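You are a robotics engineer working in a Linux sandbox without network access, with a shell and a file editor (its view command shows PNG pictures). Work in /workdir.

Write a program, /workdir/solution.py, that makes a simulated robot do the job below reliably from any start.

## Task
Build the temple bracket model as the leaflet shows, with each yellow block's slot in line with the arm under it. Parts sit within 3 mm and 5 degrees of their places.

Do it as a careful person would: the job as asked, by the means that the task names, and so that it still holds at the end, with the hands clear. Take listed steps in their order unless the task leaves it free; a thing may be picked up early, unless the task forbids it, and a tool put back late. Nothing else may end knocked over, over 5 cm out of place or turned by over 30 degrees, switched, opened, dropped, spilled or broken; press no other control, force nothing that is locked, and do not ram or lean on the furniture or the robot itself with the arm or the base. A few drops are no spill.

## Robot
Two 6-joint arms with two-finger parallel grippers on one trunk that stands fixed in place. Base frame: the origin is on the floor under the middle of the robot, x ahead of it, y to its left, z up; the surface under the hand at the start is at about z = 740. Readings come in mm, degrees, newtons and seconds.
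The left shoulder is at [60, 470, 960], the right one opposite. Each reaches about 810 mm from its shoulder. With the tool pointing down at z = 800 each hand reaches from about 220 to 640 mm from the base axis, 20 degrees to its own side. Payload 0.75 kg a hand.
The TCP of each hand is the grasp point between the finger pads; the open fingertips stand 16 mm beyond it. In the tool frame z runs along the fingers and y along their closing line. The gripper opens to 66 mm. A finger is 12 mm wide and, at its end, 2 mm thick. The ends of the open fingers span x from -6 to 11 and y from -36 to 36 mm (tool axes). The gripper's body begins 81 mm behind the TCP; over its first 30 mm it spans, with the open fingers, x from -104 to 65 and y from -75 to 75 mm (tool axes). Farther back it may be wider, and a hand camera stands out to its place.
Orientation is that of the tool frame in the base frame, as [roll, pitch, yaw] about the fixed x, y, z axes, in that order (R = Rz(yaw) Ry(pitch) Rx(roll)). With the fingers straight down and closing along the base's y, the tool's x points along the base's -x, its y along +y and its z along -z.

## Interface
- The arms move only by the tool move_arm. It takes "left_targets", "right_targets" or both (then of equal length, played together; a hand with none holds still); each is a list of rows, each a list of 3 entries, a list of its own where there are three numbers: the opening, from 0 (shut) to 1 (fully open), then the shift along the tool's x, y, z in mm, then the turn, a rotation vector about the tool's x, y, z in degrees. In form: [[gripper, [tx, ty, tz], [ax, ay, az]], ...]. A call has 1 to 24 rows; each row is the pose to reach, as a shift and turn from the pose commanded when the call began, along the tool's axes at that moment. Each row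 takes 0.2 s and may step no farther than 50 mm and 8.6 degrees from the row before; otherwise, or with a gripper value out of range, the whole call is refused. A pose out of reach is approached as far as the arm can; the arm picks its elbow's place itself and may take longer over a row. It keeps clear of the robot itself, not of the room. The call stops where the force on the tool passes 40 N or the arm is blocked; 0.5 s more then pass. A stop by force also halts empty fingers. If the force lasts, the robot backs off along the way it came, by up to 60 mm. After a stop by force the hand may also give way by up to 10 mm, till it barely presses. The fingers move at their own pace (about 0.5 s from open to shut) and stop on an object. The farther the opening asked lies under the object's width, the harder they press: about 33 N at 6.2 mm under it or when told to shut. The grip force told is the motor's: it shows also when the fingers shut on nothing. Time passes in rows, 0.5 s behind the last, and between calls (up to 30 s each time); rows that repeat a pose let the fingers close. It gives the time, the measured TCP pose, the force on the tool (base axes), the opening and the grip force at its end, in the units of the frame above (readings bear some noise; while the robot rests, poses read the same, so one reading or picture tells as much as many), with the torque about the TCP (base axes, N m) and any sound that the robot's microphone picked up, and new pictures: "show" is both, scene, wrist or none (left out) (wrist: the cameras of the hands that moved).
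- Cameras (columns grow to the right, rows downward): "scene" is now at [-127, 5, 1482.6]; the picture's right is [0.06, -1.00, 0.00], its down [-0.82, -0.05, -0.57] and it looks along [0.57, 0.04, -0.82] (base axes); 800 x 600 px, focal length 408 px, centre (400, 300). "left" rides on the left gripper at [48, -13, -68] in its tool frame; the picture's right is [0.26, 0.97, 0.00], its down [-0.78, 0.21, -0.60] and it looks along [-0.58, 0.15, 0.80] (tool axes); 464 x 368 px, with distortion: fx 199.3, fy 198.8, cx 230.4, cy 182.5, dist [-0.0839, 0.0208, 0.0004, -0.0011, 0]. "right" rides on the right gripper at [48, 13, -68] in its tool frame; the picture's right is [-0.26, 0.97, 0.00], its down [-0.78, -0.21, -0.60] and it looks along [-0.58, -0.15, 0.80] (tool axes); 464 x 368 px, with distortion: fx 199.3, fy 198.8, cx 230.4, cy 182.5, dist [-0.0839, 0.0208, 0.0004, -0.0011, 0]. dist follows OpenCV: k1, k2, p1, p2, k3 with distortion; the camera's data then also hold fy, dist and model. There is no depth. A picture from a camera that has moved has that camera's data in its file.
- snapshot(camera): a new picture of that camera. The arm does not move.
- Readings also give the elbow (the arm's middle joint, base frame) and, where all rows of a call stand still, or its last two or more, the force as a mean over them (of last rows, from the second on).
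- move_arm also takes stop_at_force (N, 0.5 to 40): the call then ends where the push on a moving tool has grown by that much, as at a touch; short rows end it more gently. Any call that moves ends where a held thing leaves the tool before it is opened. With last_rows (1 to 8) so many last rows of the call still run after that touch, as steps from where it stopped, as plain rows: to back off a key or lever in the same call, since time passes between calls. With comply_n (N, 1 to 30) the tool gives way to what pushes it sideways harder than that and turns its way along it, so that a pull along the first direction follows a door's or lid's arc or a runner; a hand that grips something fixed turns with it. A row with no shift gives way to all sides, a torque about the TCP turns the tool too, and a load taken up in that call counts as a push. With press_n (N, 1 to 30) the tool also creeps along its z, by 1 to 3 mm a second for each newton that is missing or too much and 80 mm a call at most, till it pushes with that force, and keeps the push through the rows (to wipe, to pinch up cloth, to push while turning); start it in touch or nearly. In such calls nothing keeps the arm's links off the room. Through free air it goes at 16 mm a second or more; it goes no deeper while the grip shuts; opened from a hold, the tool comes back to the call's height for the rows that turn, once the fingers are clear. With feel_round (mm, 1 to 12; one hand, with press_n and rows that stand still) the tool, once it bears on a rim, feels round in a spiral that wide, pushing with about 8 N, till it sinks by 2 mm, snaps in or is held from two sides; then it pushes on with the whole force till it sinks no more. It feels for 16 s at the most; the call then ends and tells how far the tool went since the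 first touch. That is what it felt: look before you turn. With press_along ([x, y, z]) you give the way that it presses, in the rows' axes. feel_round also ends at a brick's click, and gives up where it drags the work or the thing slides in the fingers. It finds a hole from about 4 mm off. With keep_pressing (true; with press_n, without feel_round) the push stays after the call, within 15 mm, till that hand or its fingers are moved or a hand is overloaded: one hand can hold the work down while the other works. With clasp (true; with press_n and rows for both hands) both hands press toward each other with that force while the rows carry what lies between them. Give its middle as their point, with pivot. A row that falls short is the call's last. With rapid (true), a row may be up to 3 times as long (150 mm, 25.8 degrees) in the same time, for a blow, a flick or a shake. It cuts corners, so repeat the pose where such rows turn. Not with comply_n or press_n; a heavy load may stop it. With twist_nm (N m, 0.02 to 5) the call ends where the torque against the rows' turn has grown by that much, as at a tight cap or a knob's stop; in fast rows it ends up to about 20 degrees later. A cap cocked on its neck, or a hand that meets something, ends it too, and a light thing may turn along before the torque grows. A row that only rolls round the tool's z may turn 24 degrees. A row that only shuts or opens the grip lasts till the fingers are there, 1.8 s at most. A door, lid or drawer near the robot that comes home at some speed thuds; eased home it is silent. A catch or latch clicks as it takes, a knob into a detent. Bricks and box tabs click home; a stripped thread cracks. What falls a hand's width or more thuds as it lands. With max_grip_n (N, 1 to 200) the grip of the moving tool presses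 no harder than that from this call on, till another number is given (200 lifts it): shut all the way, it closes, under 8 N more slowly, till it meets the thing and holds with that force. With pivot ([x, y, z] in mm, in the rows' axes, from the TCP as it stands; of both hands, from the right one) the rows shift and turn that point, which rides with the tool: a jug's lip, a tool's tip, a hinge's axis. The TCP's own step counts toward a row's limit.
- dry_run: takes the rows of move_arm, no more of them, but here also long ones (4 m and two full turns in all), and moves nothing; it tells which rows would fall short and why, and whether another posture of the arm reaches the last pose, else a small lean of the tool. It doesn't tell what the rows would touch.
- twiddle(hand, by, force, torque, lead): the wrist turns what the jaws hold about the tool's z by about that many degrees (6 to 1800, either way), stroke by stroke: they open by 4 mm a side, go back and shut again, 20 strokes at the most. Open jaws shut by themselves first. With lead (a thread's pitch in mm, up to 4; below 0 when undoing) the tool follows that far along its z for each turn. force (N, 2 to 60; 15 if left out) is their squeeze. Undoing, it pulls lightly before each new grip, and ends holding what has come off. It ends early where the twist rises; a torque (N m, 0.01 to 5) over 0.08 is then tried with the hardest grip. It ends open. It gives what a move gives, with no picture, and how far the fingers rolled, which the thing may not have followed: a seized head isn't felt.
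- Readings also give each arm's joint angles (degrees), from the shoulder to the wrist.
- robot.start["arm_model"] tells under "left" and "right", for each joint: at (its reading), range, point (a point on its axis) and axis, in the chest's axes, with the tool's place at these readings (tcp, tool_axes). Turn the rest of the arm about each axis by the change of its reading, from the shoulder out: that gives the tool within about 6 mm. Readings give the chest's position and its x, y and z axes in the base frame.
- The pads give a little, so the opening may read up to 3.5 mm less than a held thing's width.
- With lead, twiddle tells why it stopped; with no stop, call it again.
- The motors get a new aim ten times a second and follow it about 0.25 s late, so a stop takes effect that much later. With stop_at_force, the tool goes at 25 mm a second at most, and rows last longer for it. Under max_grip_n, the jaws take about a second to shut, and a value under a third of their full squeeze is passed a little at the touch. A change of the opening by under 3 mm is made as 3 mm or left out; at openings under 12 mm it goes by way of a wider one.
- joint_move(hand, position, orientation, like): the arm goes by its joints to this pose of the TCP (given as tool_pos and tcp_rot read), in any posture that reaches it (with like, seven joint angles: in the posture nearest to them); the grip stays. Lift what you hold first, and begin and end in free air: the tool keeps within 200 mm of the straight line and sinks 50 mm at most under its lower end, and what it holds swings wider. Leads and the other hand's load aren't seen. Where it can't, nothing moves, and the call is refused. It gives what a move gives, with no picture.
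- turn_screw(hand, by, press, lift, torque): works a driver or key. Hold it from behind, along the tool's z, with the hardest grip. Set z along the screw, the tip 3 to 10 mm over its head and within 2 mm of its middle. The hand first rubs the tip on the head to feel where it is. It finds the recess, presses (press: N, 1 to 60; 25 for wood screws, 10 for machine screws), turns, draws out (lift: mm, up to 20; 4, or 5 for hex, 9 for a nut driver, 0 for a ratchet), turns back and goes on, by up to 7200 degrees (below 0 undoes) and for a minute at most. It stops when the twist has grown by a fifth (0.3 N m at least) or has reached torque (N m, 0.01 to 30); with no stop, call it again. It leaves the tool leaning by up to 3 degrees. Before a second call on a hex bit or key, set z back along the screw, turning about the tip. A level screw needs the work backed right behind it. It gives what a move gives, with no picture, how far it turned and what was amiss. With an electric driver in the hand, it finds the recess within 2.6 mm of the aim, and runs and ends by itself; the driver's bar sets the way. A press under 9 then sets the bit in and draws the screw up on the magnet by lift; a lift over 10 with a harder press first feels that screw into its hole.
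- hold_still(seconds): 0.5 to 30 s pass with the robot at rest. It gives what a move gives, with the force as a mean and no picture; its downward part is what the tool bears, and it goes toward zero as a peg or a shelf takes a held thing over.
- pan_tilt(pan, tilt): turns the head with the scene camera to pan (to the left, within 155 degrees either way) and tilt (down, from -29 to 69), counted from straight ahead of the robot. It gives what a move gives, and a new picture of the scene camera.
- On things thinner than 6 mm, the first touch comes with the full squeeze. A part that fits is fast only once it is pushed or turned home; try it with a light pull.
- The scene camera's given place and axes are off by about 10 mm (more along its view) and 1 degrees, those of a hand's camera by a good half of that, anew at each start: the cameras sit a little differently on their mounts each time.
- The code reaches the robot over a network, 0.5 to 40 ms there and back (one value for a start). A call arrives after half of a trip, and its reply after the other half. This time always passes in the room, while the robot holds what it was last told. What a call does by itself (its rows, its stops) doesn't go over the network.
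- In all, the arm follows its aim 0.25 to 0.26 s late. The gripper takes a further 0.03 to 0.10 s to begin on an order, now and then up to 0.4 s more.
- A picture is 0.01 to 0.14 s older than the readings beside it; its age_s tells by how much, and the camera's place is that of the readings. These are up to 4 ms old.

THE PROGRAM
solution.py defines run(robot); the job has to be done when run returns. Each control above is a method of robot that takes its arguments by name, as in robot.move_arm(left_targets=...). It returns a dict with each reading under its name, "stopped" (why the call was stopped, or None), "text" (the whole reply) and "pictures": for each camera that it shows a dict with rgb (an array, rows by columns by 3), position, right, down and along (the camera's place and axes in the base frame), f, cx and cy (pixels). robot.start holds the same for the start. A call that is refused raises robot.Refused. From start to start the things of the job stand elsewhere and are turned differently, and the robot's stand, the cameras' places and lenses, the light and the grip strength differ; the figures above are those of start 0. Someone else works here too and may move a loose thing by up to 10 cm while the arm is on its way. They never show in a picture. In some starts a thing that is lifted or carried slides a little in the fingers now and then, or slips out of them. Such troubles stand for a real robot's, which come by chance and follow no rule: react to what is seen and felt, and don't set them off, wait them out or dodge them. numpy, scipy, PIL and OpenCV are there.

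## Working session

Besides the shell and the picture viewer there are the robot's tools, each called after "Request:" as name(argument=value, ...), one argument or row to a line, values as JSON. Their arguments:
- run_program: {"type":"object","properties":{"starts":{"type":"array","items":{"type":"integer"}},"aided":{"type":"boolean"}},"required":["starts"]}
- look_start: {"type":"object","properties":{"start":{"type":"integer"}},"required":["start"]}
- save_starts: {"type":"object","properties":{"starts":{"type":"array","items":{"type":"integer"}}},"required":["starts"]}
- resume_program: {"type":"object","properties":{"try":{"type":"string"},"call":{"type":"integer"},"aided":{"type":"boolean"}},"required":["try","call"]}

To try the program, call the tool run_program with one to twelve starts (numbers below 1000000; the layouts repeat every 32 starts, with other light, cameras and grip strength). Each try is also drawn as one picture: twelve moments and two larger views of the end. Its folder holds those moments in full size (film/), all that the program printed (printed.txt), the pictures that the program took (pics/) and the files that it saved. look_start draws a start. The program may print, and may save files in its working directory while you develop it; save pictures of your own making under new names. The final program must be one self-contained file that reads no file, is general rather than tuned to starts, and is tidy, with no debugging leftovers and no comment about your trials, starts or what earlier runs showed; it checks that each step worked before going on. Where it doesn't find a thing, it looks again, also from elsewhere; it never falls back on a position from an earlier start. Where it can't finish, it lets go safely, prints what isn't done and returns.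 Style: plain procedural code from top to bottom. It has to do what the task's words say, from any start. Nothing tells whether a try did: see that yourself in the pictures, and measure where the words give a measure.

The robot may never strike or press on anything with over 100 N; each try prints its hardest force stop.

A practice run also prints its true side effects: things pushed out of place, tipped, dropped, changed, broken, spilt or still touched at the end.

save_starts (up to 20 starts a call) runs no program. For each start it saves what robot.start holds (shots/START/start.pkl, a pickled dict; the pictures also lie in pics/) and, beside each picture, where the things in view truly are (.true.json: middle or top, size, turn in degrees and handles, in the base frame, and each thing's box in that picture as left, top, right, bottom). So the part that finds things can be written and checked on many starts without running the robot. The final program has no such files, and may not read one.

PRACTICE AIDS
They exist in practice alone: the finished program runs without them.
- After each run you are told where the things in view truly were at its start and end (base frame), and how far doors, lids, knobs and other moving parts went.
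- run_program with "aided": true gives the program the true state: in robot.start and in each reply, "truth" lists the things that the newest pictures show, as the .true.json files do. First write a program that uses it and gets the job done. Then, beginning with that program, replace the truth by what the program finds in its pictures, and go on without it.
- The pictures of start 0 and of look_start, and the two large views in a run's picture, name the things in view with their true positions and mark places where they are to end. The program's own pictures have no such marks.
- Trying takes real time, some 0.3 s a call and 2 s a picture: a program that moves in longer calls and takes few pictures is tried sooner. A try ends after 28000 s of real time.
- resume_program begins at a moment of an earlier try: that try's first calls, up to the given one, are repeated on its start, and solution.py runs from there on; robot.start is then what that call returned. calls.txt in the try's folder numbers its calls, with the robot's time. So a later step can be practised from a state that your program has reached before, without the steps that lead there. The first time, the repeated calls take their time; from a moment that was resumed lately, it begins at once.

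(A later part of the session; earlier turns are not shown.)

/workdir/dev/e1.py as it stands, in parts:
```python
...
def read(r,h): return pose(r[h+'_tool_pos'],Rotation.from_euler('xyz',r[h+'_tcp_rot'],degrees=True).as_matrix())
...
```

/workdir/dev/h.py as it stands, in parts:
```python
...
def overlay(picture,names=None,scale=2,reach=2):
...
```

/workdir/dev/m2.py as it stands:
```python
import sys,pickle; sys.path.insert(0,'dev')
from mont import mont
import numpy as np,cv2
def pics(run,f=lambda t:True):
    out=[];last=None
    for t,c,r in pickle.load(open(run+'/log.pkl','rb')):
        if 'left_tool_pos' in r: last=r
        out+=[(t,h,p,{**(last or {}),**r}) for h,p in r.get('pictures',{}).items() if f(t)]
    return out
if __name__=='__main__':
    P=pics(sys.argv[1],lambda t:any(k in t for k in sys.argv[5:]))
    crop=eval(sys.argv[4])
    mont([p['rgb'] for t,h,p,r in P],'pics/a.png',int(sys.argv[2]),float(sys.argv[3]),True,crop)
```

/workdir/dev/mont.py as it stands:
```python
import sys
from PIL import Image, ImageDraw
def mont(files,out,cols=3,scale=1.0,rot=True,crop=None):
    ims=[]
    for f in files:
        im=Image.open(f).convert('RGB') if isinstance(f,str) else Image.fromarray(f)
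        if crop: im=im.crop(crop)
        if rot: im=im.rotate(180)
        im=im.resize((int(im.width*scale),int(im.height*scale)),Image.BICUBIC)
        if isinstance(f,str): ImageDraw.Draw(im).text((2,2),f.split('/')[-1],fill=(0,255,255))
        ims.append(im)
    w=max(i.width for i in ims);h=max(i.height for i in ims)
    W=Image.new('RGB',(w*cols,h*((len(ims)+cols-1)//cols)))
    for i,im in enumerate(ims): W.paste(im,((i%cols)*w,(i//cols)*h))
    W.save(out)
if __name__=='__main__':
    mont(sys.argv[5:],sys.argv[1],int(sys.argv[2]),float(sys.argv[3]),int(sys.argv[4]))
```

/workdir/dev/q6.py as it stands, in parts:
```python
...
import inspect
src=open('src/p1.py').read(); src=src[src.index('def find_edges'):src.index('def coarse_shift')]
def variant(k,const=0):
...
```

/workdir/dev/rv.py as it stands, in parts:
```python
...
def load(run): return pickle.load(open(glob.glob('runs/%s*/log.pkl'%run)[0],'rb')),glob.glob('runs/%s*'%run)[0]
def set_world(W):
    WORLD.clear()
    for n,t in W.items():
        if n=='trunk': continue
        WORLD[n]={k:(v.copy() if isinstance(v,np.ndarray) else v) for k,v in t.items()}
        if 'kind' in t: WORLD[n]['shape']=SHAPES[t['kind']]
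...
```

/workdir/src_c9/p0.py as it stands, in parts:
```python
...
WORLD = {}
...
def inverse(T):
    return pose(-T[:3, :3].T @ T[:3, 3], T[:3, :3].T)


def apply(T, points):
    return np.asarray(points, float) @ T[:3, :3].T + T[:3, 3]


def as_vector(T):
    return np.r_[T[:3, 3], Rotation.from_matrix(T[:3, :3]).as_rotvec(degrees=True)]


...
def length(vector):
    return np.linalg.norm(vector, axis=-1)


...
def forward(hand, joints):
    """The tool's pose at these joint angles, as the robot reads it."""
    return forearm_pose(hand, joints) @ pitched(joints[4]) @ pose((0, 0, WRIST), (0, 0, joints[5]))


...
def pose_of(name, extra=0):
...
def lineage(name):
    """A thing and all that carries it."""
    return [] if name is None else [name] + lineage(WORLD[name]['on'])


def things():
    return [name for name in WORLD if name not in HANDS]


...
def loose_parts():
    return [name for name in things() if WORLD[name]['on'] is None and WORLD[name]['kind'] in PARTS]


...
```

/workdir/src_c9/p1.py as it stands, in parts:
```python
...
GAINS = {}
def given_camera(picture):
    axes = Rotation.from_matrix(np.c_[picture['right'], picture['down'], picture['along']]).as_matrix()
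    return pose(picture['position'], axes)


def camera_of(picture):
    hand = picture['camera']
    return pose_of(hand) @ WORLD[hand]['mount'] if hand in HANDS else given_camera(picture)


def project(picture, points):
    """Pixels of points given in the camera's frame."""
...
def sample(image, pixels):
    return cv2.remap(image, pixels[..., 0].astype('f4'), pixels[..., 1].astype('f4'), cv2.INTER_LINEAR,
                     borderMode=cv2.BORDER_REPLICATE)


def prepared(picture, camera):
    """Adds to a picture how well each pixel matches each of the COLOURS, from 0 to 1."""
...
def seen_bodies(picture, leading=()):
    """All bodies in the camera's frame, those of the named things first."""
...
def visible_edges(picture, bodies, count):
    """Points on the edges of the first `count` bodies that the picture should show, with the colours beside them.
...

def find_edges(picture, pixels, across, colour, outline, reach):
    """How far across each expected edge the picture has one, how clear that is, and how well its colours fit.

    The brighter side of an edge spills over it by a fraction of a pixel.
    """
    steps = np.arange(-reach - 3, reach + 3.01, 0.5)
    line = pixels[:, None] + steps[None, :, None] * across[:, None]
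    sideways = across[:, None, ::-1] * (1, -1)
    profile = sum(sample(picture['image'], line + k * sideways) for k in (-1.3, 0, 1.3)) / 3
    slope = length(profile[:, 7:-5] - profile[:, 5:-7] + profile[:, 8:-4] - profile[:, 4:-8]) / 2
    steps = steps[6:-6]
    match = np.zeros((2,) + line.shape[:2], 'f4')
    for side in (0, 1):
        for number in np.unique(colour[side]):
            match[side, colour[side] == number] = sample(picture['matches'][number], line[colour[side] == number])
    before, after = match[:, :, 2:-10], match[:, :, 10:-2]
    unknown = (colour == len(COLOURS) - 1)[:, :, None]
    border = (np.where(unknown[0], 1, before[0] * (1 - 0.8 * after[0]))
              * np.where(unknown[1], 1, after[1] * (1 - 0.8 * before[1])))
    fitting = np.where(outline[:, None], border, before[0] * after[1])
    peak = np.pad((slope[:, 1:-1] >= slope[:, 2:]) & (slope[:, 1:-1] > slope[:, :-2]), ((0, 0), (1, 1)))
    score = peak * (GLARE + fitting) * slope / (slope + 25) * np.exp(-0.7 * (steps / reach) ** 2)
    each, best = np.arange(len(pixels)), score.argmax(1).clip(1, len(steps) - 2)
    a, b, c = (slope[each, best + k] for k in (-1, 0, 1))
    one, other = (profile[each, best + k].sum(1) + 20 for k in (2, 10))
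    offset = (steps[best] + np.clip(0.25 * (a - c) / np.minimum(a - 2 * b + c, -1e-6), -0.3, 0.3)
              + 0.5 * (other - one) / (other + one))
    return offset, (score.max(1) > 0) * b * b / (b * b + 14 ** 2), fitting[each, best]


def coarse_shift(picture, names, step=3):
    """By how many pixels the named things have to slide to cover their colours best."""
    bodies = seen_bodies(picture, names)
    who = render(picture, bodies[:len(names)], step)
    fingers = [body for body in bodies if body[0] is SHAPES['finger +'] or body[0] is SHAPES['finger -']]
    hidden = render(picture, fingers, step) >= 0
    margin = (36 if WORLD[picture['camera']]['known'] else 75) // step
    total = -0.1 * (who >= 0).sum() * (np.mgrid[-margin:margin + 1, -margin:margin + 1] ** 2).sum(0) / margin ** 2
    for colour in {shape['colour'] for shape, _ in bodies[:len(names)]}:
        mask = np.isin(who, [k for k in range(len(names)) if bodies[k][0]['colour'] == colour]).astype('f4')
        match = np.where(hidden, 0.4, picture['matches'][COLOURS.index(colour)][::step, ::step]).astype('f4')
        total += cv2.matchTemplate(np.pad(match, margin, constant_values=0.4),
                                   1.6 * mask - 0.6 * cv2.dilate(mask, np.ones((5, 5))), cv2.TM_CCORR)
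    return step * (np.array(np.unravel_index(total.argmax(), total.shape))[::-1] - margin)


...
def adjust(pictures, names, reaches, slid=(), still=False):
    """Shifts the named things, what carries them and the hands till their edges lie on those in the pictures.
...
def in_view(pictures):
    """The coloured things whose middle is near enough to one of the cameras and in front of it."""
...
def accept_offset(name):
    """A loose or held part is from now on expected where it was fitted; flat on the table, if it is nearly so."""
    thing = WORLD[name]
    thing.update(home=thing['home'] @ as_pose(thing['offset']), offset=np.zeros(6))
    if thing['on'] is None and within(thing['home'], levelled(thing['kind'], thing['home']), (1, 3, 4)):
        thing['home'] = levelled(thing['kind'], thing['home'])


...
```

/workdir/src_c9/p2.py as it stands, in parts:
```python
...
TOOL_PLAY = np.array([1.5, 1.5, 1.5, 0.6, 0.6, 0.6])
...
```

View /workdir/pics/a.png

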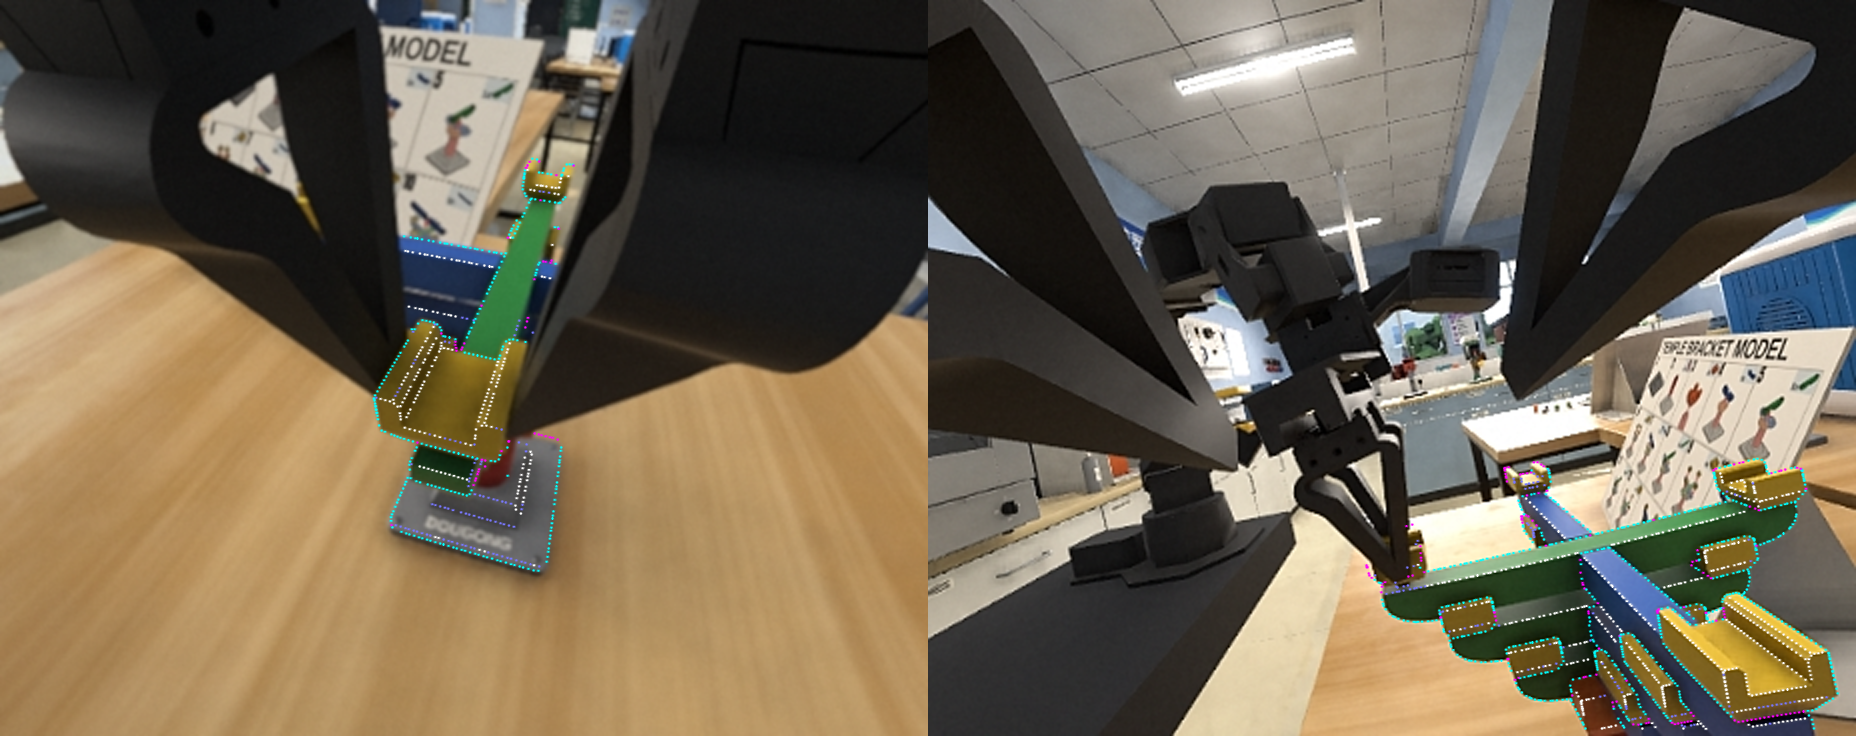

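```bash
cd /workdir && cat dev/q1.py dev/q2.py; python3 dev/q1.py runs/030 2>&1 | tail -40
```

```text
"""error of the map for a held block over its peg, and true tilts of the model during insertions"""
from rv import *
rows=[]; tips=[]
for d in sorted(glob.glob('runs/02[1-9]_start*'))+sorted(glob.glob('runs/03*_start*')):
    if not os.path.exists(d+'/log.pkl') if (os:=__import__('os')) else 0: continue
    L=pickle.load(open(d+'/log.pkl','rb')); tr={l[1]:l[2] for l in L if l[0]=='truth'}
    ins=None
    for l in L:
        if l[0]=='call' and l[2]=='insert': ins=[a for a in l[4] if not(isinstance(a,str) and a in HANDS)]; ins=ins if not isinstance(ins[2],str) else ins[1:]
        if l[0]=='call' and l[2] in('release','free_hands'): ins=None
        if l[0]=='look' and ins and l[1][0]['call'] in tr and ins[0] in l[3]:
            set_world(l[3]); part,carrier,home=ins[:3]; call=l[1][0]['call']; t=tr[call]
            seat=pose_of(carrier)@home; T=pose_of(part); off=inverse(seat)@T
            tt=[x for x in t if 'capital' in x['name'] or 'short blue' in x['name']]
            if WORLD[part]['kind'] not in('column','capital','short blue') and tt and max(x.get('tilt',0) for x in tt)>=3: tips.append((d[5:],call,part,carrier,max(x['tilt'] for x in tt),round(off[2,3],1)))
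            if WORLD[part]['kind']!='block' or not 6.5<off[2,3]<16: continue
            arm=[x for x in t if x['name']==WORLD[carrier]['kind']+' arm']
            if not arm: continue
            A=pose_of(carrier); est=apply(T,(0,0,9))-apply(A,(0,0,13))
            c=[np.array(x['centre'])-arm[0]['centre'] for x in t if 'bearing' in x['name']]
            if not c: continue
            c=min(c,key=lambda v:length(v-est))
            if length(c-est)>7: continue
            hand=WORLD[part]['on']; cam=pose_of(hand)@WORLD[hand]['mount']; v=T[:3,3]-cam[:3,3]; v/=length(v)
            h=np.r_[v[:2],0]; h/=length(h); e=c-est
            rows.append((e@h,e@np.cross((0,0,1),h),e[2],v[2],length(apply(T,(0,0,9))-cam[:3,3]),int(d.split('start')[1]),int(d[5:8]),call,hand=='left'))
R=np.array(rows); print(len(R),'truth-map: away, side, up  mean',R[:,:3].mean(0),'sd',R[:,:3].std(0))
print('pct away',np.percentile(R[:,0],[0,1,5,50,95,99,100]),'up',np.percentile(R[:,2],[0,1,5,50,95,99,100]))
for key in sorted({(r[6],r[5]) for r in R}):
    print(int(key[0]),int(key[1]),end=' ')
    for hd in (1,0):
        m=(R[:,6]==key[0])&(R[:,5]==key[1])&(R[:,8]==hd)
        if m.sum(): print('LR'[1-hd],m.sum(),R[m,:3].mean(0).round(1),end=' ')
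    print()
for t in tips: print(t)
"""line-of-sight error of held parts (against the truth, relative to the carrier), and of parts just let go"""
from rv import *
import os,collections
R=collections.defaultdict(list)
TN=lambda k:{'block':'bearing block','column':'red column','capital':'capital block'}.get(k,k+' arm')
for d in sorted(glob.glob(sys.argv[1]+'_start*')):
    if not os.path.exists(d+'/log.pkl'): continue
    L=pickle.load(open(d+'/log.pkl','rb')); tr={l[1]:l[2] for l in L if l[0]=='truth'}
    ins=None; st=None
    for l in L:
        if l[0]=='call' and l[2]=='insert': ins=[a for a in l[4] if not(isinstance(a,str) and a in HANDS)]; ins=ins if not isinstance(ins[2],str) else ins[1:]
        if l[0]=='call' and l[2] in('release','free_hands'): ins=None
        if l[0]=='call' and l[2]=='seated': st=l[4][-1]
        if l[0]=='look' and st and l[4]==st:
            set_world(l[3]); T=pose_of(st); seat=pose_of(WORLD[st]['on'])@WORLD[st]['home']; cam=pose_of(l[1][0]['camera'])@WORLD[l[1][0]['camera']]['mount']
            m=WORLD[st]['shape']['middle']; v=apply(T,m)-cam[:3,3]; D=length(v); v/=D; e=apply(seat,m)-apply(T,m)
            h=np.r_[v[:2],0]; h/=length(h)
            if length(e)<5 and l[5][st]['share']>.7: R['seated '+WORLD[st]['kind'].split()[-1]+str(len(l[1]))].append((e@v,e@h,e@np.cross((0,0,1),h),e[2],D))
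            st=None
        if l[0]=='look' and ins and l[1][0]['call'] in tr and ins[0] in l[3]:
            set_world(l[3]); part,carrier,home=ins[:3]; t=[x for p in l[1] for x in tr.get(p['call'],[])]
            seat=pose_of(carrier)@home; T=pose_of(part); off=inverse(seat)@T; k=WORLD[part]['kind']
            if not 7<off[2,3]<30 or k=='column': continue
            car=[x for x in t if x['name']==TN(WORLD[carrier]['kind'])]
            if not car: continue
            est=apply(T,WORLD[part]['shape']['middle'])-apply(pose_of(carrier),WORLD[carrier]['shape']['middle'])
            c=[np.array(x['centre'])-car[0]['centre'] for x in t if x['name']==TN(k)]
            if not c: continue
            c=min(c,key=lambda v:length(v-est)); e=c-est
            if length(e)>7: continue
            hand=WORLD[part]['on']; cam=pose_of(hand)@WORLD[hand]['mount']; v=apply(T,WORLD[part]['shape']['middle'])-cam[:3,3]; D=length(v); v/=D
            h=np.r_[v[:2],0]; h/=length(h)
            R['held '+k.split()[-1]+str(len(l[1]))].append((e@v,e@h,e@np.cross((0,0,1),h),e[2],D))
print('los away side up dist')
for k in sorted(R): a=np.array(R[k]); print(k,len(a),a.mean(0),'sd',a.std(0)[:4])
176 truth-map: away, side, up  mean [ 0.59  0.01 -1.11] sd [0.84 0.56 1.24]
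pct away [-1.73 -1.09 -0.75  0.49  1.94  2.66  2.85] up [-4.2  -4.11 -3.66 -0.71  0.31  0.62  0.77]
21 6 L 5 [ 0.6  0.1 -0.9] 
21 7 L 4 [ 0.5 -0.4 -1.3] R 6 [ 0.9 -0.2 -1. ] 
21 8 R 9 [ 0.5  0.2 -0.5] 
22 3 L 9 [ 0.4 -0.1 -1.4] R 3 [ 0.8 -0.  -1. ] 
22 4 L 18 [ 0.9 -0.1 -2. ] R 1 [ 0.9 -0.3  0.1] 
22 5 L 6 [ 1.5  0.1 -1.7] R 3 [ 1.3 -0.3 -1.4] 
22 9 L 7 [ 0.3 -0.1 -1. ] R 2 [ 1.3  0.  -0.4] 
30 128 L 7 [ 0.2 -0.1 -0.9] R 1 [ 0.4  0.5 -0.6] 
30 129 L 4 [-0.2  0.3 -0.8] R 4 [ 0.3  0.1 -0. ] 
30 130 R 9 [ 0.2 -0.3 -1. ] 
30 131 L 8 [ 0.4  0.1 -0.5] R 2 [-0.1  0.1 -0.5] 
30 132 L 19 [ 1.   0.3 -2.3] R 3 [-0.3 -1.  -0.4] 
30 133 L 3 [ 0.  -0.3 -0.3] R 5 [ 0.2 -0.3 -0.2] 
30 134 L 8 [ 0.4  0.1 -0.8] R 1 [ 0.4  0.9 -1. ] 
30 135 L 6 [ 0.3  0.3 -0.8] R 7 [ 1.8  0.  -2.1] 
30 136 R 9 [ 0.2  0.1 -0.5] 
30 137 L 7 [-0.  -0.  -0.1] 
('021_start6', 664, 'block 1', 'the middle blue', 3, np.float64(2.6))
('021_start6', 666, 'block 1', 'the middle blue', 4, np.float64(0.1))
('021_start7', 297, 'block 4', 'the short blue', 3, np.float64(-0.1))
('022_start3', 786, 'block 2', 'the middle green', 3, np.float64(1.5))
('022_start4', 1093, 'block 1', 'the long green', 3, np.float64(5.5))
('022_start5', 535, 'block 1', 'the middle blue', 3, np.float64(3.9))
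('022_start9', 372, 'block 4', 'the short blue', 6, np.float64(2.1))
('022_start9', 735, 'block 1', 'the middle green', 3, np.float64(5.0))
('022_start9', 737, 'block 1', 'the middle green', 3, np.float64(4.6))
('022_start9', 739, 'block 1', 'the middle green', 3, np.float64(4.6))
('030_start129', 307, 'block 2', 'the short blue', 3, np.float64(3.0))
('030_start130', 659, 'block 1', 'the middle blue', 3, np.float64(1.5))
('030_start131', 863, 'block 1', 'the long blue', 3, np.float64(3.7))
('030_start132', 341, 'block 4', 'the short blue', 3, np.float64(3.5))
('030_start132', 402, 'block 4', 'the short blue', 6, np.float64(1.2))
('030_start132', 1134, 'block 1', 'the long green', 3, np.float64(6.7))
('030_start132', 1137, 'block 1', 'the long green', 3, np.float64(6.3))
('030_start132', 1140, 'block 1', 'the long green', 3, np.float64(6.0))
('030_start133', 306, 'block 1', 'the short blue', 4, np.float64(2.6))
('030_start136', 455, 'block 1', 'the middle blue', 3, np.float64(2.2))
```

```bash
cd /workdir && ls dev; cat dev/q3.py; echo -----; cat dev/q4.py; echo -----; cat dev/q11.py; cat dev/rc.py
```

```text
c1.py
c2.py
c3.py
cad.py
cmp.py
d1.py
d2.py
e1.py
e2.py
e3.py
e4.py
e5.py
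e6.py
ed.py
exp1.py
exp2.py
exp3.py
fin.py
fitpar.py
h.py
head0.py
ins.py
kin.py
m2.py
map.py
mk.sh
mont.py
par.json
q1.py
q10.py
q11.py
q12.py
q13.py
q2.py
q3.py
q4.py
q5.py
q6.py
q7.py
q8.py
q9.py
r1.py
r2.py
r3.py
r4.py
r5.py
rc.py
rv.py
s1.py
s2.py
s3.py
s4.py
s5.npy
s5.py
sum.sh
t1.py
t10.py
t11.py
t12.py
t13.py
t14.py
t2.py
t3.py
t4.py
t5.py
t6.py
t7.py
t8.py
t9.py
tr.sh
tru.py
u1.py
u2.py
u3.py
u4.py
u5.py
u6.py
v0.py
w1.py
w2.py
w3.py
w4.py
w5.py
w6.py
w7.py
w8.py
w9.py
wrap.py
x1.py
x10.py
x11.py
x2.py
x3.py
x4.py
x5.py
x6.py
x7.py
x8.py
x9.py
y1.py
y2.py
y3.py
y4.py
yaw.py
z1.py
z2.py
z3.py
z4.py
z5.py
z6.py
z7.py
"""collects held-part looks with their truth into dev/held.pkl"""
from rv import *
import os,random
TN=lambda k:{'block':'bearing block','column':'red column','capital':'capital block'}.get(k,k+' arm')
out=[]
for d in sorted(glob.glob('runs/02[249]_start*')):
    L=pickle.load(open(d+'/log.pkl','rb')); tr={l[1]:l[2] for l in L if l[0]=='truth'}
    ins=None; gains={}; cases=[]
    for l in L:
        if l[0]=='call' and l[2]=='insert': ins=[a for a in l[4] if not(isinstance(a,str) and a in HANDS)]; ins=ins if not isinstance(ins[2],str) else ins[1:]; done=False
        if l[0]=='call' and l[2] in('release','free_hands'): ins=None
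        if l[0]=='look' and ins and not done and l[1][0]['call'] in tr and ins[0] in l[3]:
            set_world(l[3]); part,carrier,home=ins[:3]; t=[x for p in l[1] for x in tr.get(p['call'],[])]
            seat=pose_of(carrier)@home; T=pose_of(part); off=inverse(seat)@T; k=WORLD[part]['kind']
            if not 7<off[2,3]<(16 if k=='block' else 28) or k=='column': continue
            car=[x for x in t if x['name']==TN(WORLD[carrier]['kind'])]
            if not car or car[0].get('tilt',0)>1: continue
            est=apply(T,WORLD[part]['shape']['middle'])-apply(pose_of(carrier),WORLD[carrier]['shape']['middle'])
            c=[np.array(x['centre'])-car[0]['centre'] for x in t if x['name']==TN(k)]
            if not c: continue
            c=min(c,key=lambda v:length(v-est))
            if length(c-est)>7: continue
            done=True
            cases.append(dict(run=d[5:],pics=[{**p,'rgb':picture_of(d,L,p)['rgb']} for p in l[1]],world=l[3],part=part,carrier=carrier,true=c,kind=k))
    # colour gains as the program learnt them
    GAINS.clear()
    if not cases: continue
    for hand in HANDS:
        l=[l for l in L if l[0]=='look' and l[1][0]['camera']==hand][0]; set_world(l[2]); balanced(picture_of(d,L,l[1][0]))
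    for c in cases: c['gains']=dict(GAINS)
    GAINS.clear(); out+=cases
pickle.dump(out,open('dev/held.pkl','wb')); print(len(out),[(k,sum(c['kind'].endswith(k) for c in out)) for k in('block','capital','blue','green')])
-----
from rv import *
import h as H, collections
C=pickle.load(open('dev/held.pkl','rb'))
def evaluate(label,kinds=('block',),step=2,tweak=lambda p:p,n=2,drop=()):
    R=collections.defaultdict(list)
    for c in [c for c in C if c['kind'].split()[-1] in kinds][::step]:
        set_world(c['world']); GAINS.clear(); GAINS.update(c['gains'])
        for hd in HANDS: WORLD[hd]['doubt']=WORLD[hd]['doubt']+np.diag(np.r_[np.zeros(9),(4*TOOL_PLAY)**2])
        P=[tweak(prepared(p,p['camera'])) for p in c['pics']]
        for _ in range(n): H.adjust(P,[x for x in in_view(P) if x not in drop and x not in loose_parts()],(3,2)); accept_offset(c['part'])
        part,carrier=c['part'],c['carrier']; T=pose_of(part); m=apply(T,WORLD[part]['shape']['middle'])
        e=c['true']-(m-apply(pose_of(carrier),WORLD[carrier]['shape']['middle']))
        hand=WORLD[part]['on']; v=m-(pose_of(hand)@WORLD[hand]['mount'])[:3,3]; v/=length(v); h=np.r_[v[:2],0]; h/=length(h)
        key=c['kind'].split()[-1]+(('-in' if (m-pose_of('base')[:3,3])@h<0 else '-out') if c['kind']=='block' else str(len(P)))
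        R[key].append((e@v,e@h,e@np.cross((0,0,1),h),e[2]))
    for k in sorted(R): a=np.array(R[k]); print(label,k,len(a),a.mean(0),'sd',a.std(0),'max away %.1f'%abs(a[:,1]).max(),flush=True)
    return R
gam=lambda g:(lambda p:{**p,'image':(140/g*(p['image']/140)**g).astype('f4')})
if __name__=='__main__':
    evaluate('plain'); evaluate('gamma 2.2',tweak=gam(2.2)); evaluate('no base',drop=('base',))
    for half,hgt in ((54.5,8.5),(55,8.0),(55,7)):
        SHAPES['base']=solid([plate(half,5,hgt),loft((hgt,32.3),(BASE_TOP,26.4))],'grey'); evaluate('base %s %s'%(half,hgt))
-----
from q9 import *
import q6
def ev(label,tweak=lambda p:p,step=1):
    R=collections.defaultdict(list); SH=[]
    for c in [c for c in C if c['kind']=='block'][::step]:
        set_world(c['world']); GAINS.clear(); GAINS.update(c['gains']); p=tweak(H.prepared(c['pics'][0],c['pics'][0]['camera']))
        part,carrier=c['part'],c['carrier']; hand=WORLD[part]['on']
        def err():
            m=apply(pose_of(part),(0,0,9)); return c['true']-(m-apply(pose_of(carrier),(0,0,13))),m
        e,m=err(); v=m-camera_of(p)[:3,3]; v/=length(v); out=(m-pose_of('base')[:3,3])*(1,1,0); out/=length(out)
        WORLD[hand]['error'][9:12]+=pose_of(hand)[:3,:3].T@v*(e@v)*.5
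        WORLD[hand]['doubt']=WORLD[hand]['doubt']+np.diag(np.r_[np.zeros(9),(2*TOOL_PLAY)**2])
        for n in things():
            if 'base' in lineage(n)[1:]: WORLD[n]['offset']=WORLD[n]['offset']*[.3,.3,0,.3,.3,1]
        names=[n for n in in_view([p]) if n not in loose_parts()]
        H.adjust([p],names,(9,5,3,2)); accept_offset(part); rep=H.adjust([p],names,(3,2))[0]; e=err()[0]; SH.append([rep[n]['share'] if n in rep and rep[n]['expected']>12 else np.nan for n in(part,carrier,'base')])
        R['in' if out@v<0 else 'out'].append((e@v,e@out*np.sign(out@v),e[2]))
    print(label,*['%s %s sd %s max %.1f |'%(k,np.mean(a,0),np.std(a,0),abs(np.array(a)[:,1]).max()) for k,a in sorted(R.items())],'share',np.nanmean(SH,0),np.nanpercentile(SH,5,0),flush=True)
def base(half=55,hgt=8.5,ch=0):
    pl=plate(half,5,hgt-ch)
    if ch: pl=np.vstack([pl,plate(half-ch,5-ch,hgt)])
    SHAPES['base']=solid([pl,loft((hgt,32.3),(BASE_TOP,26.4))],'grey')
def darkgrey(p):
    M=p['matches'].copy(); b=cv2.GaussianBlur(p['image'],(0,0),.7).max(2)
    M[5]=np.maximum(M[5],np.clip((0.33-b/np.median(b[:130]))/.1+.5,0,1)); return {**p,'matches':M}
if __name__=='__main__':
    a,b=24.5,13.2; set_profile([(a,0),(.6*a,.1*b),(.3*a,.3*b),(.1*a,.6*b),(0,b)])
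    def gm(g):
        def f(p):
            p=darkgrey(p); m=np.median(p['image'][:130].max(2)); return {**p,'image':(m/g*(p['image']/m)**g*(1+.4*(g-1))).astype('f4')}
        return f
    base(hgt=8.2)
    if sys.argv[1]=='a':
        ev('plain',darkgrey); ev('gm2.2',gm(2.2)); ev('gm1.6',gm(1.6)); q6.variant(.2); ev('gm1.6 k.2',gm(1.6))
    else:
        q6.variant(.6); ev('k.6',darkgrey); base(54.8,8.2); q6.variant(.4); ev('k.4 54.8',darkgrey); q6.variant(.3);ev('gm1.4 k.3 54.8',gm(1.4)); base(54.6,8.2); q6.variant(.4); ev('k.4 54.6',darkgrey)
"""crops: rc.py RUN x0 y0 size call[r|n|b]..."""
from rv import *
L,d=load(sys.argv[1]); x,y,s=map(int,sys.argv[2:5]); ims=[]
for a in sys.argv[5:]:
    l=entry(L,int(a.rstrip('rdbn'))); P=[picture_of(d,L,p) for p in l[1]]
    if 'r' in a: set_world(l[2]); print(fmt(explain(P,l[4])))
    else: set_world(l[2 if 'b' in a else 3])
    for h in HANDS:
        for n in held_by(h): print(a,n,as_vector(inverse(DOWN)@WORLD[n]['home']) if 0 else (WORLD[n]['home'][:3,3],as_vector(inverse(pose_of(n))@pose_of(h)@DOWN)[3:]))
    k=5; p=P[0]
    im=overlay(p,scale=k) if 'n' not in a else cv2.resize(p['rgb'],None,fx=k,fy=k,interpolation=cv2.INTER_CUBIC)
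    ims.append(im[y*k:(y+s)*k,x*k:(x+s)*k])
mont(ims,'pics/a.png',3 if len(ims)!=4 else 2,480/(s*k),False)
```

```bash
cd /workdir && ls -la dev/*.pkl; sed -i "s#runs/02\[249\]_start\*#runs/03*_start*#" dev/q3.py && python3 dev/q3.py && cat > dev/b1.py <<'EOF'
from rv import *
import h as H, collections
C=pickle.load(open('dev/held.pkl','rb'))
R=collections.defaultdict(list); ims=[]
for c in [c for c in C if c['kind']=='block']:
    set_world(c['world']); GAINS.clear(); GAINS.update(c['gains']); p=prepared(c['pics'][0],c['pics'][0]['camera'])
    part,carrier=c['part'],c['carrier']; hand=WORLD[part]['on']
    m=apply(pose_of(part),(0,0,9)); e=c['true']-(m-apply(pose_of(carrier),(0,0,13))); v=m-camera_of(p)[:3,3]; D=length(v); v/=D
    ws=[]
    for names in ([part],[n for n in in_view([p]) if n!=part]):
        points,along,owner,colour,outline,trust=visible_edges(p,seen_bodies(p,names),len(names))
        pixels=project(p,points); t=project(p,points+.05*along)-pixels; across=t[:,::-1]*(-1,1)/length(t)[:,None]
        off,w,fi=find_edges(p,pixels,across,colour,outline,2); k=outline&(w*fi>.5)&(trust==1)
        line=(pixels+off[:,None]*across)[k][:,None]+np.array([-3,-.5,.5,3])[None,:,None]*across[k][:,None]
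        pr=sample(p['image'],line); ws.append(np.median(length(pr[:,3]-pr[:,0])/length(pr[:,2]-pr[:,1])))
    key=(c['run'][9:],hand)
    if not R[key]: 
        u,w=project(p,apply(inverse(camera_of(p)),m)).astype(int); ims.append(cv2.putText(cv2.resize(p['rgb'][w-50:w+50,u-50:u+50],None,fx=3,fy=3,interpolation=cv2.INTER_CUBIC),key[0][5:]+hand[0],(5,20),0,.7,(255,255,255),2))
    given=inverse(forward(hand,WORLD[hand]['joints']))@given_camera(p)
    R[key].append((e@v,*ws,D,*as_vector(inverse(given)@WORLD[hand]['mount'])[:3],WORLD[hand]['width'],p['f']))
for k in sorted(R): print(k,len(R[k]),np.mean(R[k],0),np.std(R[k],0)[0].round(2))
mont(ims,'pics/a.png',5,1,False)
EOF
python3 dev/b1.py
```

```text
147 [('block', 77), ('capital', 10), ('blue', 31), ('green', 29)]
('128', 'left') 7 [  0.74   2.21   2.3   90.5   -0.12   1.34   0.72  27.09 199.3 ] 1.21
('128', 'right') 1 [  0.64   2.66   2.68  87.05   5.32  -0.8    5.45  27.   199.3 ] 0.0
('129', 'left') 4 [  0.49   2.05   2.13  93.85   1.53   3.58  -2.85  27.28 199.3 ] 0.25
('129', 'right') 4 [  0.32   2.12   2.31  92.46   4.65  -4.35  -0.04  27.2  199.3 ] 0.37
('130', 'right') 8 [  0.76   2.58   2.72  88.88  -0.05   0.66   4.15  27.3  199.3 ] 1.04
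('131', 'left') 6 [  0.49   2.44   2.63  93.28  -6.6    6.25  -0.37  27.2  199.3 ] 0.83
('131', 'right') 1 [  0.31   2.07   2.28  97.15   1.41   4.47  -5.74  27.2  199.3 ] 0.0
('132', 'left') 7 [  1.24   2.74   2.9   97.9   -4.29  -1.86  -7.72  27.2  199.3 ] 1.43
('132', 'right') 1 [ -0.72   1.56   1.74  90.88  -3.93  -2.09   0.99  27.2  199.3 ] 0.0
('133', 'left') 3 [  0.22   2.48   2.27  98.51  -0.83  -3.5   -8.35  27.27 199.3 ] 0.71
('133', 'right') 5 [  0.29   1.78   1.86  91.38   0.12   0.5    1.24  27.24 199.3 ] 0.5
('134', 'left') 7 [  0.73   2.99   3.14  87.82  -7.4    0.34   3.03  27.4  199.3 ] 0.76
('134', 'right') 1 [  0.79   2.22   2.3   90.16   1.39  -0.49   0.64  27.3  199.3 ] 0.0
('135', 'left') 5 [  0.67   2.45   2.33 106.46  -5.    -2.68 -17.75  27.22 199.3 ] 0.9
('135', 'right') 4 [  1.84   2.57   2.78  95.53   3.87   5.16  -2.09  27.22 199.3 ] 1.01
('136', 'right') 8 [  0.28   1.82   1.91  83.82  -0.47  -4.08   8.49  27.38 199.3 ] 0.63
('137', 'left') 5 [ -0.01   2.31   2.42  84.16  -5.35  -3.09   7.45  27.18 199.3 ] 0.46ls: cannot access 'dev/*.pkl': No such file or directory
```

View /workdir/pics/a.png

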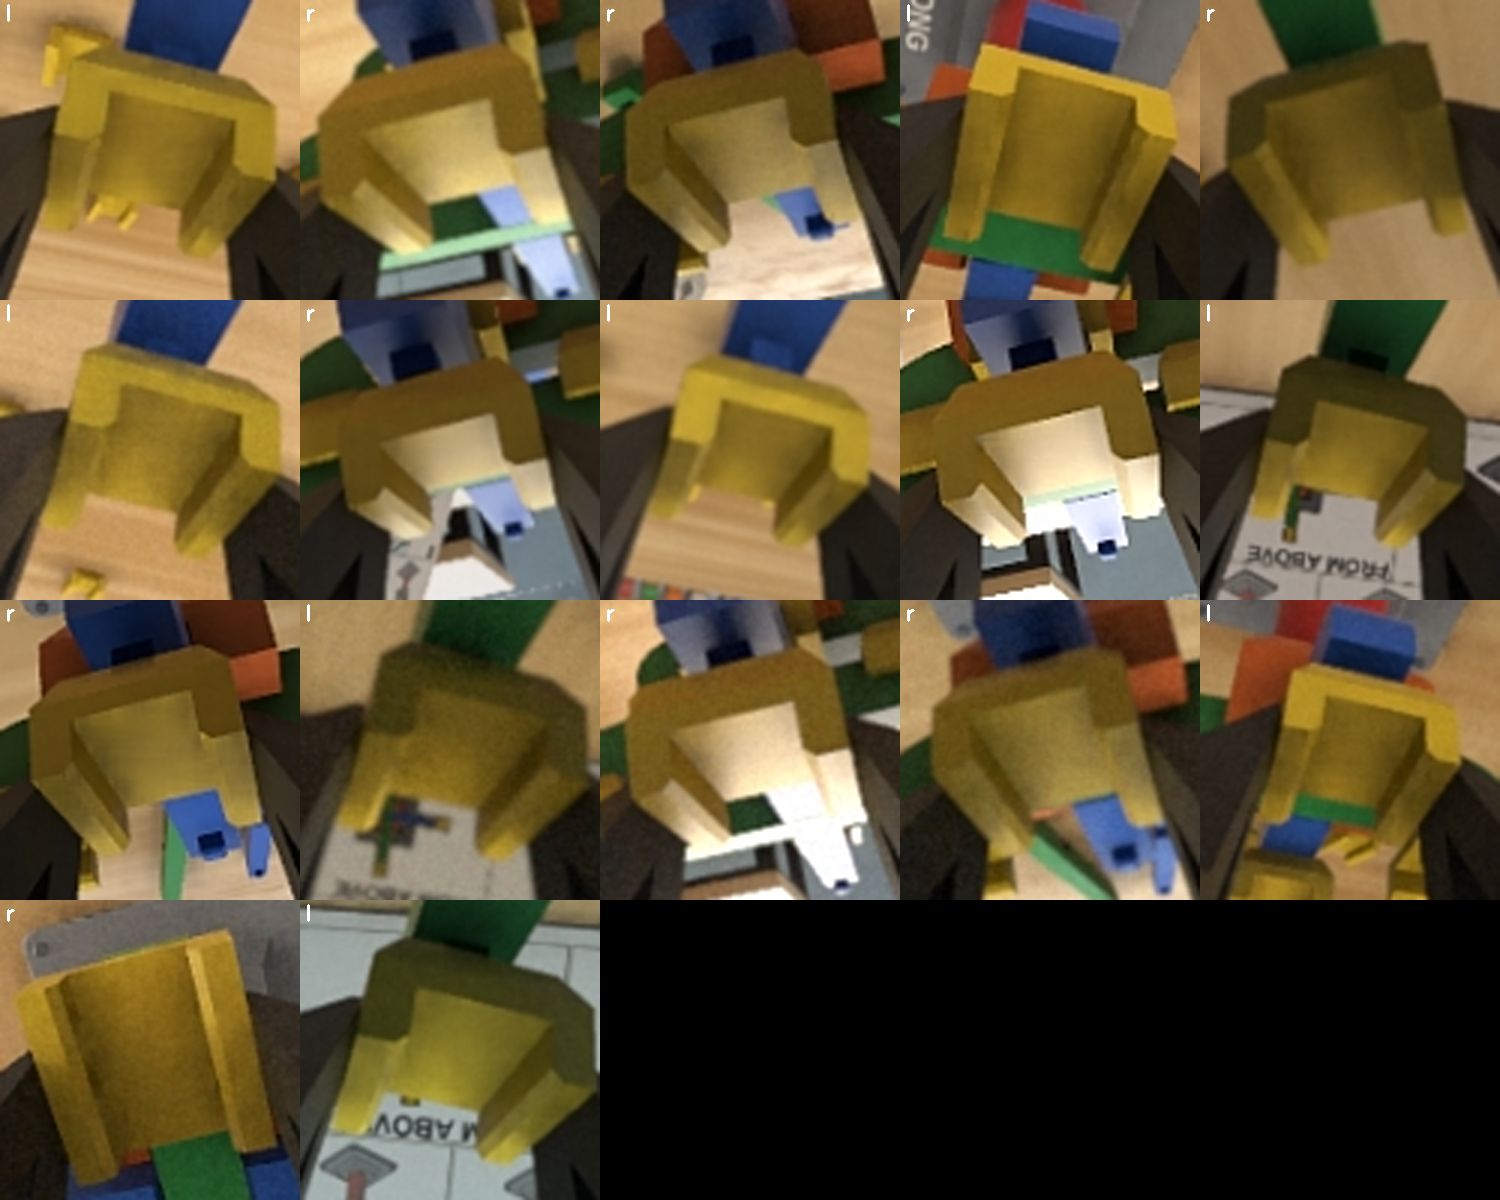

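```bash
cd /workdir && cat > dev/b2.py <<'EOF'
from rv import *
import h as H, collections, inspect
C=pickle.load(open('dev/held.pkl','rb'))
SRC=open('src/p1.py').read(); SRC=SRC[SRC.index('def find_edges'):SRC.index('def coarse_shift')]
BLURRY={('128','right'),('130','right'),('131','left'),('132','left'),('134','left'),('135','right')}
def variant(expr): exec(SRC.replace('0.5 * (other - one) / (other + one)',expr).replace('    offset = (steps','    r = length(profile[each, best + 10] - profile[each, best + 2]) / (b + 1e-3); con = (other - one) / (other + one); rm = np.average(r.clip(1, 2.6), weights=b * b + 1e-6)\n    offset = (steps'),H.__dict__)
def ev(label,kinds=('block',)):
    R=collections.defaultdict(list); SH=[]
    for c in [c for c in C if c['kind'].split()[-1] in kinds]:
        set_world(c['world']); GAINS.clear(); GAINS.update(c['gains']); p=H.prepared(c['pics'][0],c['pics'][0]['camera'])
        part,carrier=c['part'],c['carrier']; hand=WORLD[part]['on']
        def err():
            m=apply(pose_of(part),WORLD[part]['shape']['middle']); return c['true']-(m-apply(pose_of(carrier),WORLD[carrier]['shape']['middle'])),m
        e,m=err(); v=m-camera_of(p)[:3,3]; v/=length(v); out=(m-pose_of('base')[:3,3])*(1,1,0); out/=length(out)
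        WORLD[hand]['error'][9:12]+=pose_of(hand)[:3,:3].T@v*(e@v)*.5
        WORLD[hand]['doubt']=WORLD[hand]['doubt']+np.diag(np.r_[np.zeros(9),(2*TOOL_PLAY)**2])
        for n in things():
            if 'base' in lineage(n)[1:]: WORLD[n]['offset']=WORLD[n]['offset']*[.3,.3,0,.3,.3,1]
        names=[n for n in in_view([p]) if n not in loose_parts()]
        H.adjust([p],names,(9,5,3,2)); accept_offset(part); rep=H.adjust([p],names,(3,2))[0]; e=err()[0]; SH.append([rep[n]['share'] if n in rep and rep[n]['expected']>12 else np.nan for n in(part,carrier,'base')])
        R[('B' if (c['run'][9:],hand) in BLURRY else 'S')+('in' if out@v<0 else 'out')].append((e@v,e@out*np.sign(out@v)))
    print('%-28s'%label,*['%s%d %s sd %s |'%(k,len(a),np.mean(a,0),np.std(a,0)) for k,a in sorted(R.items())],np.nanmean(SH,0).round(3).tolist(),flush=True)
if __name__=='__main__':
    for e in sys.argv[1:]: variant(e); ev(e)
EOF
(OMP_NUM_THREADS=1 python3 dev/b2.py "0*con" "0.5*con" "0.8*con" "1.1*con" > /tmp/a.txt &  OMP_NUM_THREADS=1 python3 dev/b2.py "1.0*(rm-1)*con" "1.4*(rm-1)*con" "1.2*(r.clip(1,2.4)-1)*con" "1.8*(rm-1.2)*con" > /tmp/b.txt; wait); cat /tmp/a.txt /tmp/b.txt
```

```text
0*con                        Bin20 [1.99 0.95] sd [1.05 0.62] | Bout13 [1.03 0.67] sd [2.23 1.74] | Sin29 [1.17 0.47] sd [0.83 0.64] | Sout15 [0.26 0.18] sd [0.39 0.39] | [0.942, 0.9, 0.94]
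0.5*con                      Bin20 [1.77 0.75] sd [1.12 0.55] | Bout13 [1.01 0.72] sd [2.17 1.7 ] | Sin29 [0.78 0.16] sd [0.96 0.6 ] | Sout15 [-0.09 -0.14] sd [0.37 0.37] | [0.944, 0.895, 0.939]
0.8*con                      Bin20 [1.63 0.65] sd [1.16 0.56] | Bout13 [0.99 0.69] sd [2.17 1.67] | Sin29 [ 0.55 -0.  ] sd [1.04 0.64] | Sout15 [-0.27 -0.3 ] sd [0.41 0.41] | [0.941, 0.899, 0.936]
1.1*con                      Bin20 [1.47 0.53] sd [1.26 0.59] | Bout13 [0.76 0.58] sd [1.95 1.59] | Sin29 [ 0.38 -0.13] sd [1.14 0.69] | Sout15 [-0.43 -0.45] sd [0.5 0.5] | [0.94, 0.905, 0.935]
1.0*(rm-1)*con               Bin20 [1.64 0.66] sd [1.16 0.56] | Bout13 [1.02 0.72] sd [2.18 1.68] | Sin29 [0.82 0.18] sd [0.93 0.57] | Sout15 [-0.07 -0.12] sd [0.38 0.37] | [0.943, 0.9, 0.94]
1.4*(rm-1)*con               Bin20 [1.48 0.54] sd [1.23 0.58] | Bout13 [0.82 0.57] sd [2.18 1.66] | Sin29 [0.65 0.08] sd [0.97 0.58] | Sout15 [-0.19 -0.23] sd [0.39 0.39] | [0.941, 0.9, 0.938]
1.2*(r.clip(1,2.4)-1)*con    Bin20 [1.53 0.58] sd [1.19 0.57] | Bout13 [0.85 0.58] sd [2.09 1.59] | Sin29 [0.71 0.12] sd [0.94 0.59] | Sout15 [-0.13 -0.18] sd [0.36 0.35] | [0.941, 0.898, 0.936]
1.8*(rm-1.2)*con             Bin20 [1.5  0.55] sd [1.22 0.57] | Bout13 [0.83 0.58] sd [2.2  1.68] | Sin29 [0.79 0.18] sd [0.91 0.59] | Sout15 [-0.08 -0.13] sd [0.4  0.39] | [0.942, 0.905, 0.941]
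```

```bash
cd /workdir && cat > dev/b3.py <<'EOF'
from b2 import *
ims=[]
for c in [c for c in C if c['kind']=='block']:
    set_world(c['world']); GAINS.clear(); GAINS.update(c['gains']); p=prepared(c['pics'][0],c['pics'][0]['camera'])
    part,carrier=c['part'],c['carrier']; hand=WORLD[part]['on']
    m=apply(pose_of(part),(0,0,9)); e=c['true']-(m-apply(pose_of(carrier),(0,0,13))); v=m-camera_of(p)[:3,3]; D=length(v); v/=D
    if abs(e@v)>1.9:
        print(c['run'],p['call'],hand,carrier,'los %.1f'%(e@v),e,'in hand',WORLD[part]['home'][:3,3],'mid',apply(WORLD[part]['home'],(0,0,9)),'carrier',as_vector(inverse(pose_of('base'))@pose_of(carrier))[:5])
        u,w=project(p,apply(inverse(camera_of(p)),m)).astype(int); ims.append(overlay(p,scale=3)[max(0,w-90)*3:(max(0,w-90)+170)*3,(u-85)*3:(u+85)*3])
mont(ims,'pics/a.png',4,1,False)
EOF
python3 dev/b3.py
```

```text
030_start128 675 left the middle green los 2.0 [ 0.3  -0.68 -2.44] in hand [ 4.88 -0.11 22.87] mid [ 3.39 -0.07 13.99] carrier [ -1.86  -0.14 134.35   0.07  -0.2 ]
030_start128 963 left the long green los 2.7 [ 0.43  0.33 -3.08] in hand [ 3.94 -0.2  20.51] mid [ 2.38 -0.07 11.64] carrier [ -0.81   0.05 164.37   0.16   0.28]
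030_start130 706 right the middle green los 2.0 [ 0.27 -0.91 -2.15] in hand [ 3.81 -0.18 22.88] mid [ 2.35 -0.07 14.  ] carrier [ -0.75   0.89 134.61  -0.42  -0.32]
030_start130 894 right the long blue los 2.6 [ 1.19  1.06 -2.3 ] in hand [ 3.85 -0.1  22.11] mid [ 2.38 -0.02 13.23] carrier [  0.01  -0.87 164.34  -0.14   0.15]
030_start131 681 left the middle green los 2.0 [ 0.68 -0.09 -1.99] in hand [ 4.86 -0.04 21.81] mid [ 3.24 -0.12 12.96] carrier [ -0.78  -0.52 134.53   0.31   0.04]
030_start132 774 left the middle green los 3.0 [ 1.05  0.95 -2.87] in hand [ 4.58 -0.06 19.69] mid [ 3.11 -0.06 10.81] carrier [ -1.62   0.6  134.18  -0.37  -0.19]
030_start132 1110 left the long green los 3.7 [ 1.97  0.18 -3.18] in hand [ 3.19 -0.13 19.15] mid [ 1.7  -0.12 10.27] carrier [ -0.74   0.49 164.56  -0.39   0.06]
030_start134 773 left the middle green los 2.4 [ 0.99  0.78 -2.15] in hand [ 3.99 -0.11 20.3 ] mid [ 2.41 -0.07 11.44] carrier [ -0.7   -0.73 134.69   0.39   0.05]
030_start135 842 right the middle blue los 2.1 [ 0.78  0.66 -2.18] in hand [ 6.51  0.06 21.61] mid [ 3.44  0.02 13.15] carrier [  0.3   -1.18 133.88   0.08   0.53]
030_start135 889 left the middle blue los 2.4 [-0.19 -1.43 -2.05] in hand [ 5.4  -0.06 21.54] mid [ 3.86 -0.12 12.67] carrier [  0.34   1.72 134.54   0.18   0.33]
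030_start135 1128 right the long blue los 3.4 [ 1.51  2.01 -2.45] in hand [ 7.23  0.03 20.58] mid [ 4.12  0.02 12.13] carrier [  0.11  -1.13 163.81   0.05   0.22]
```

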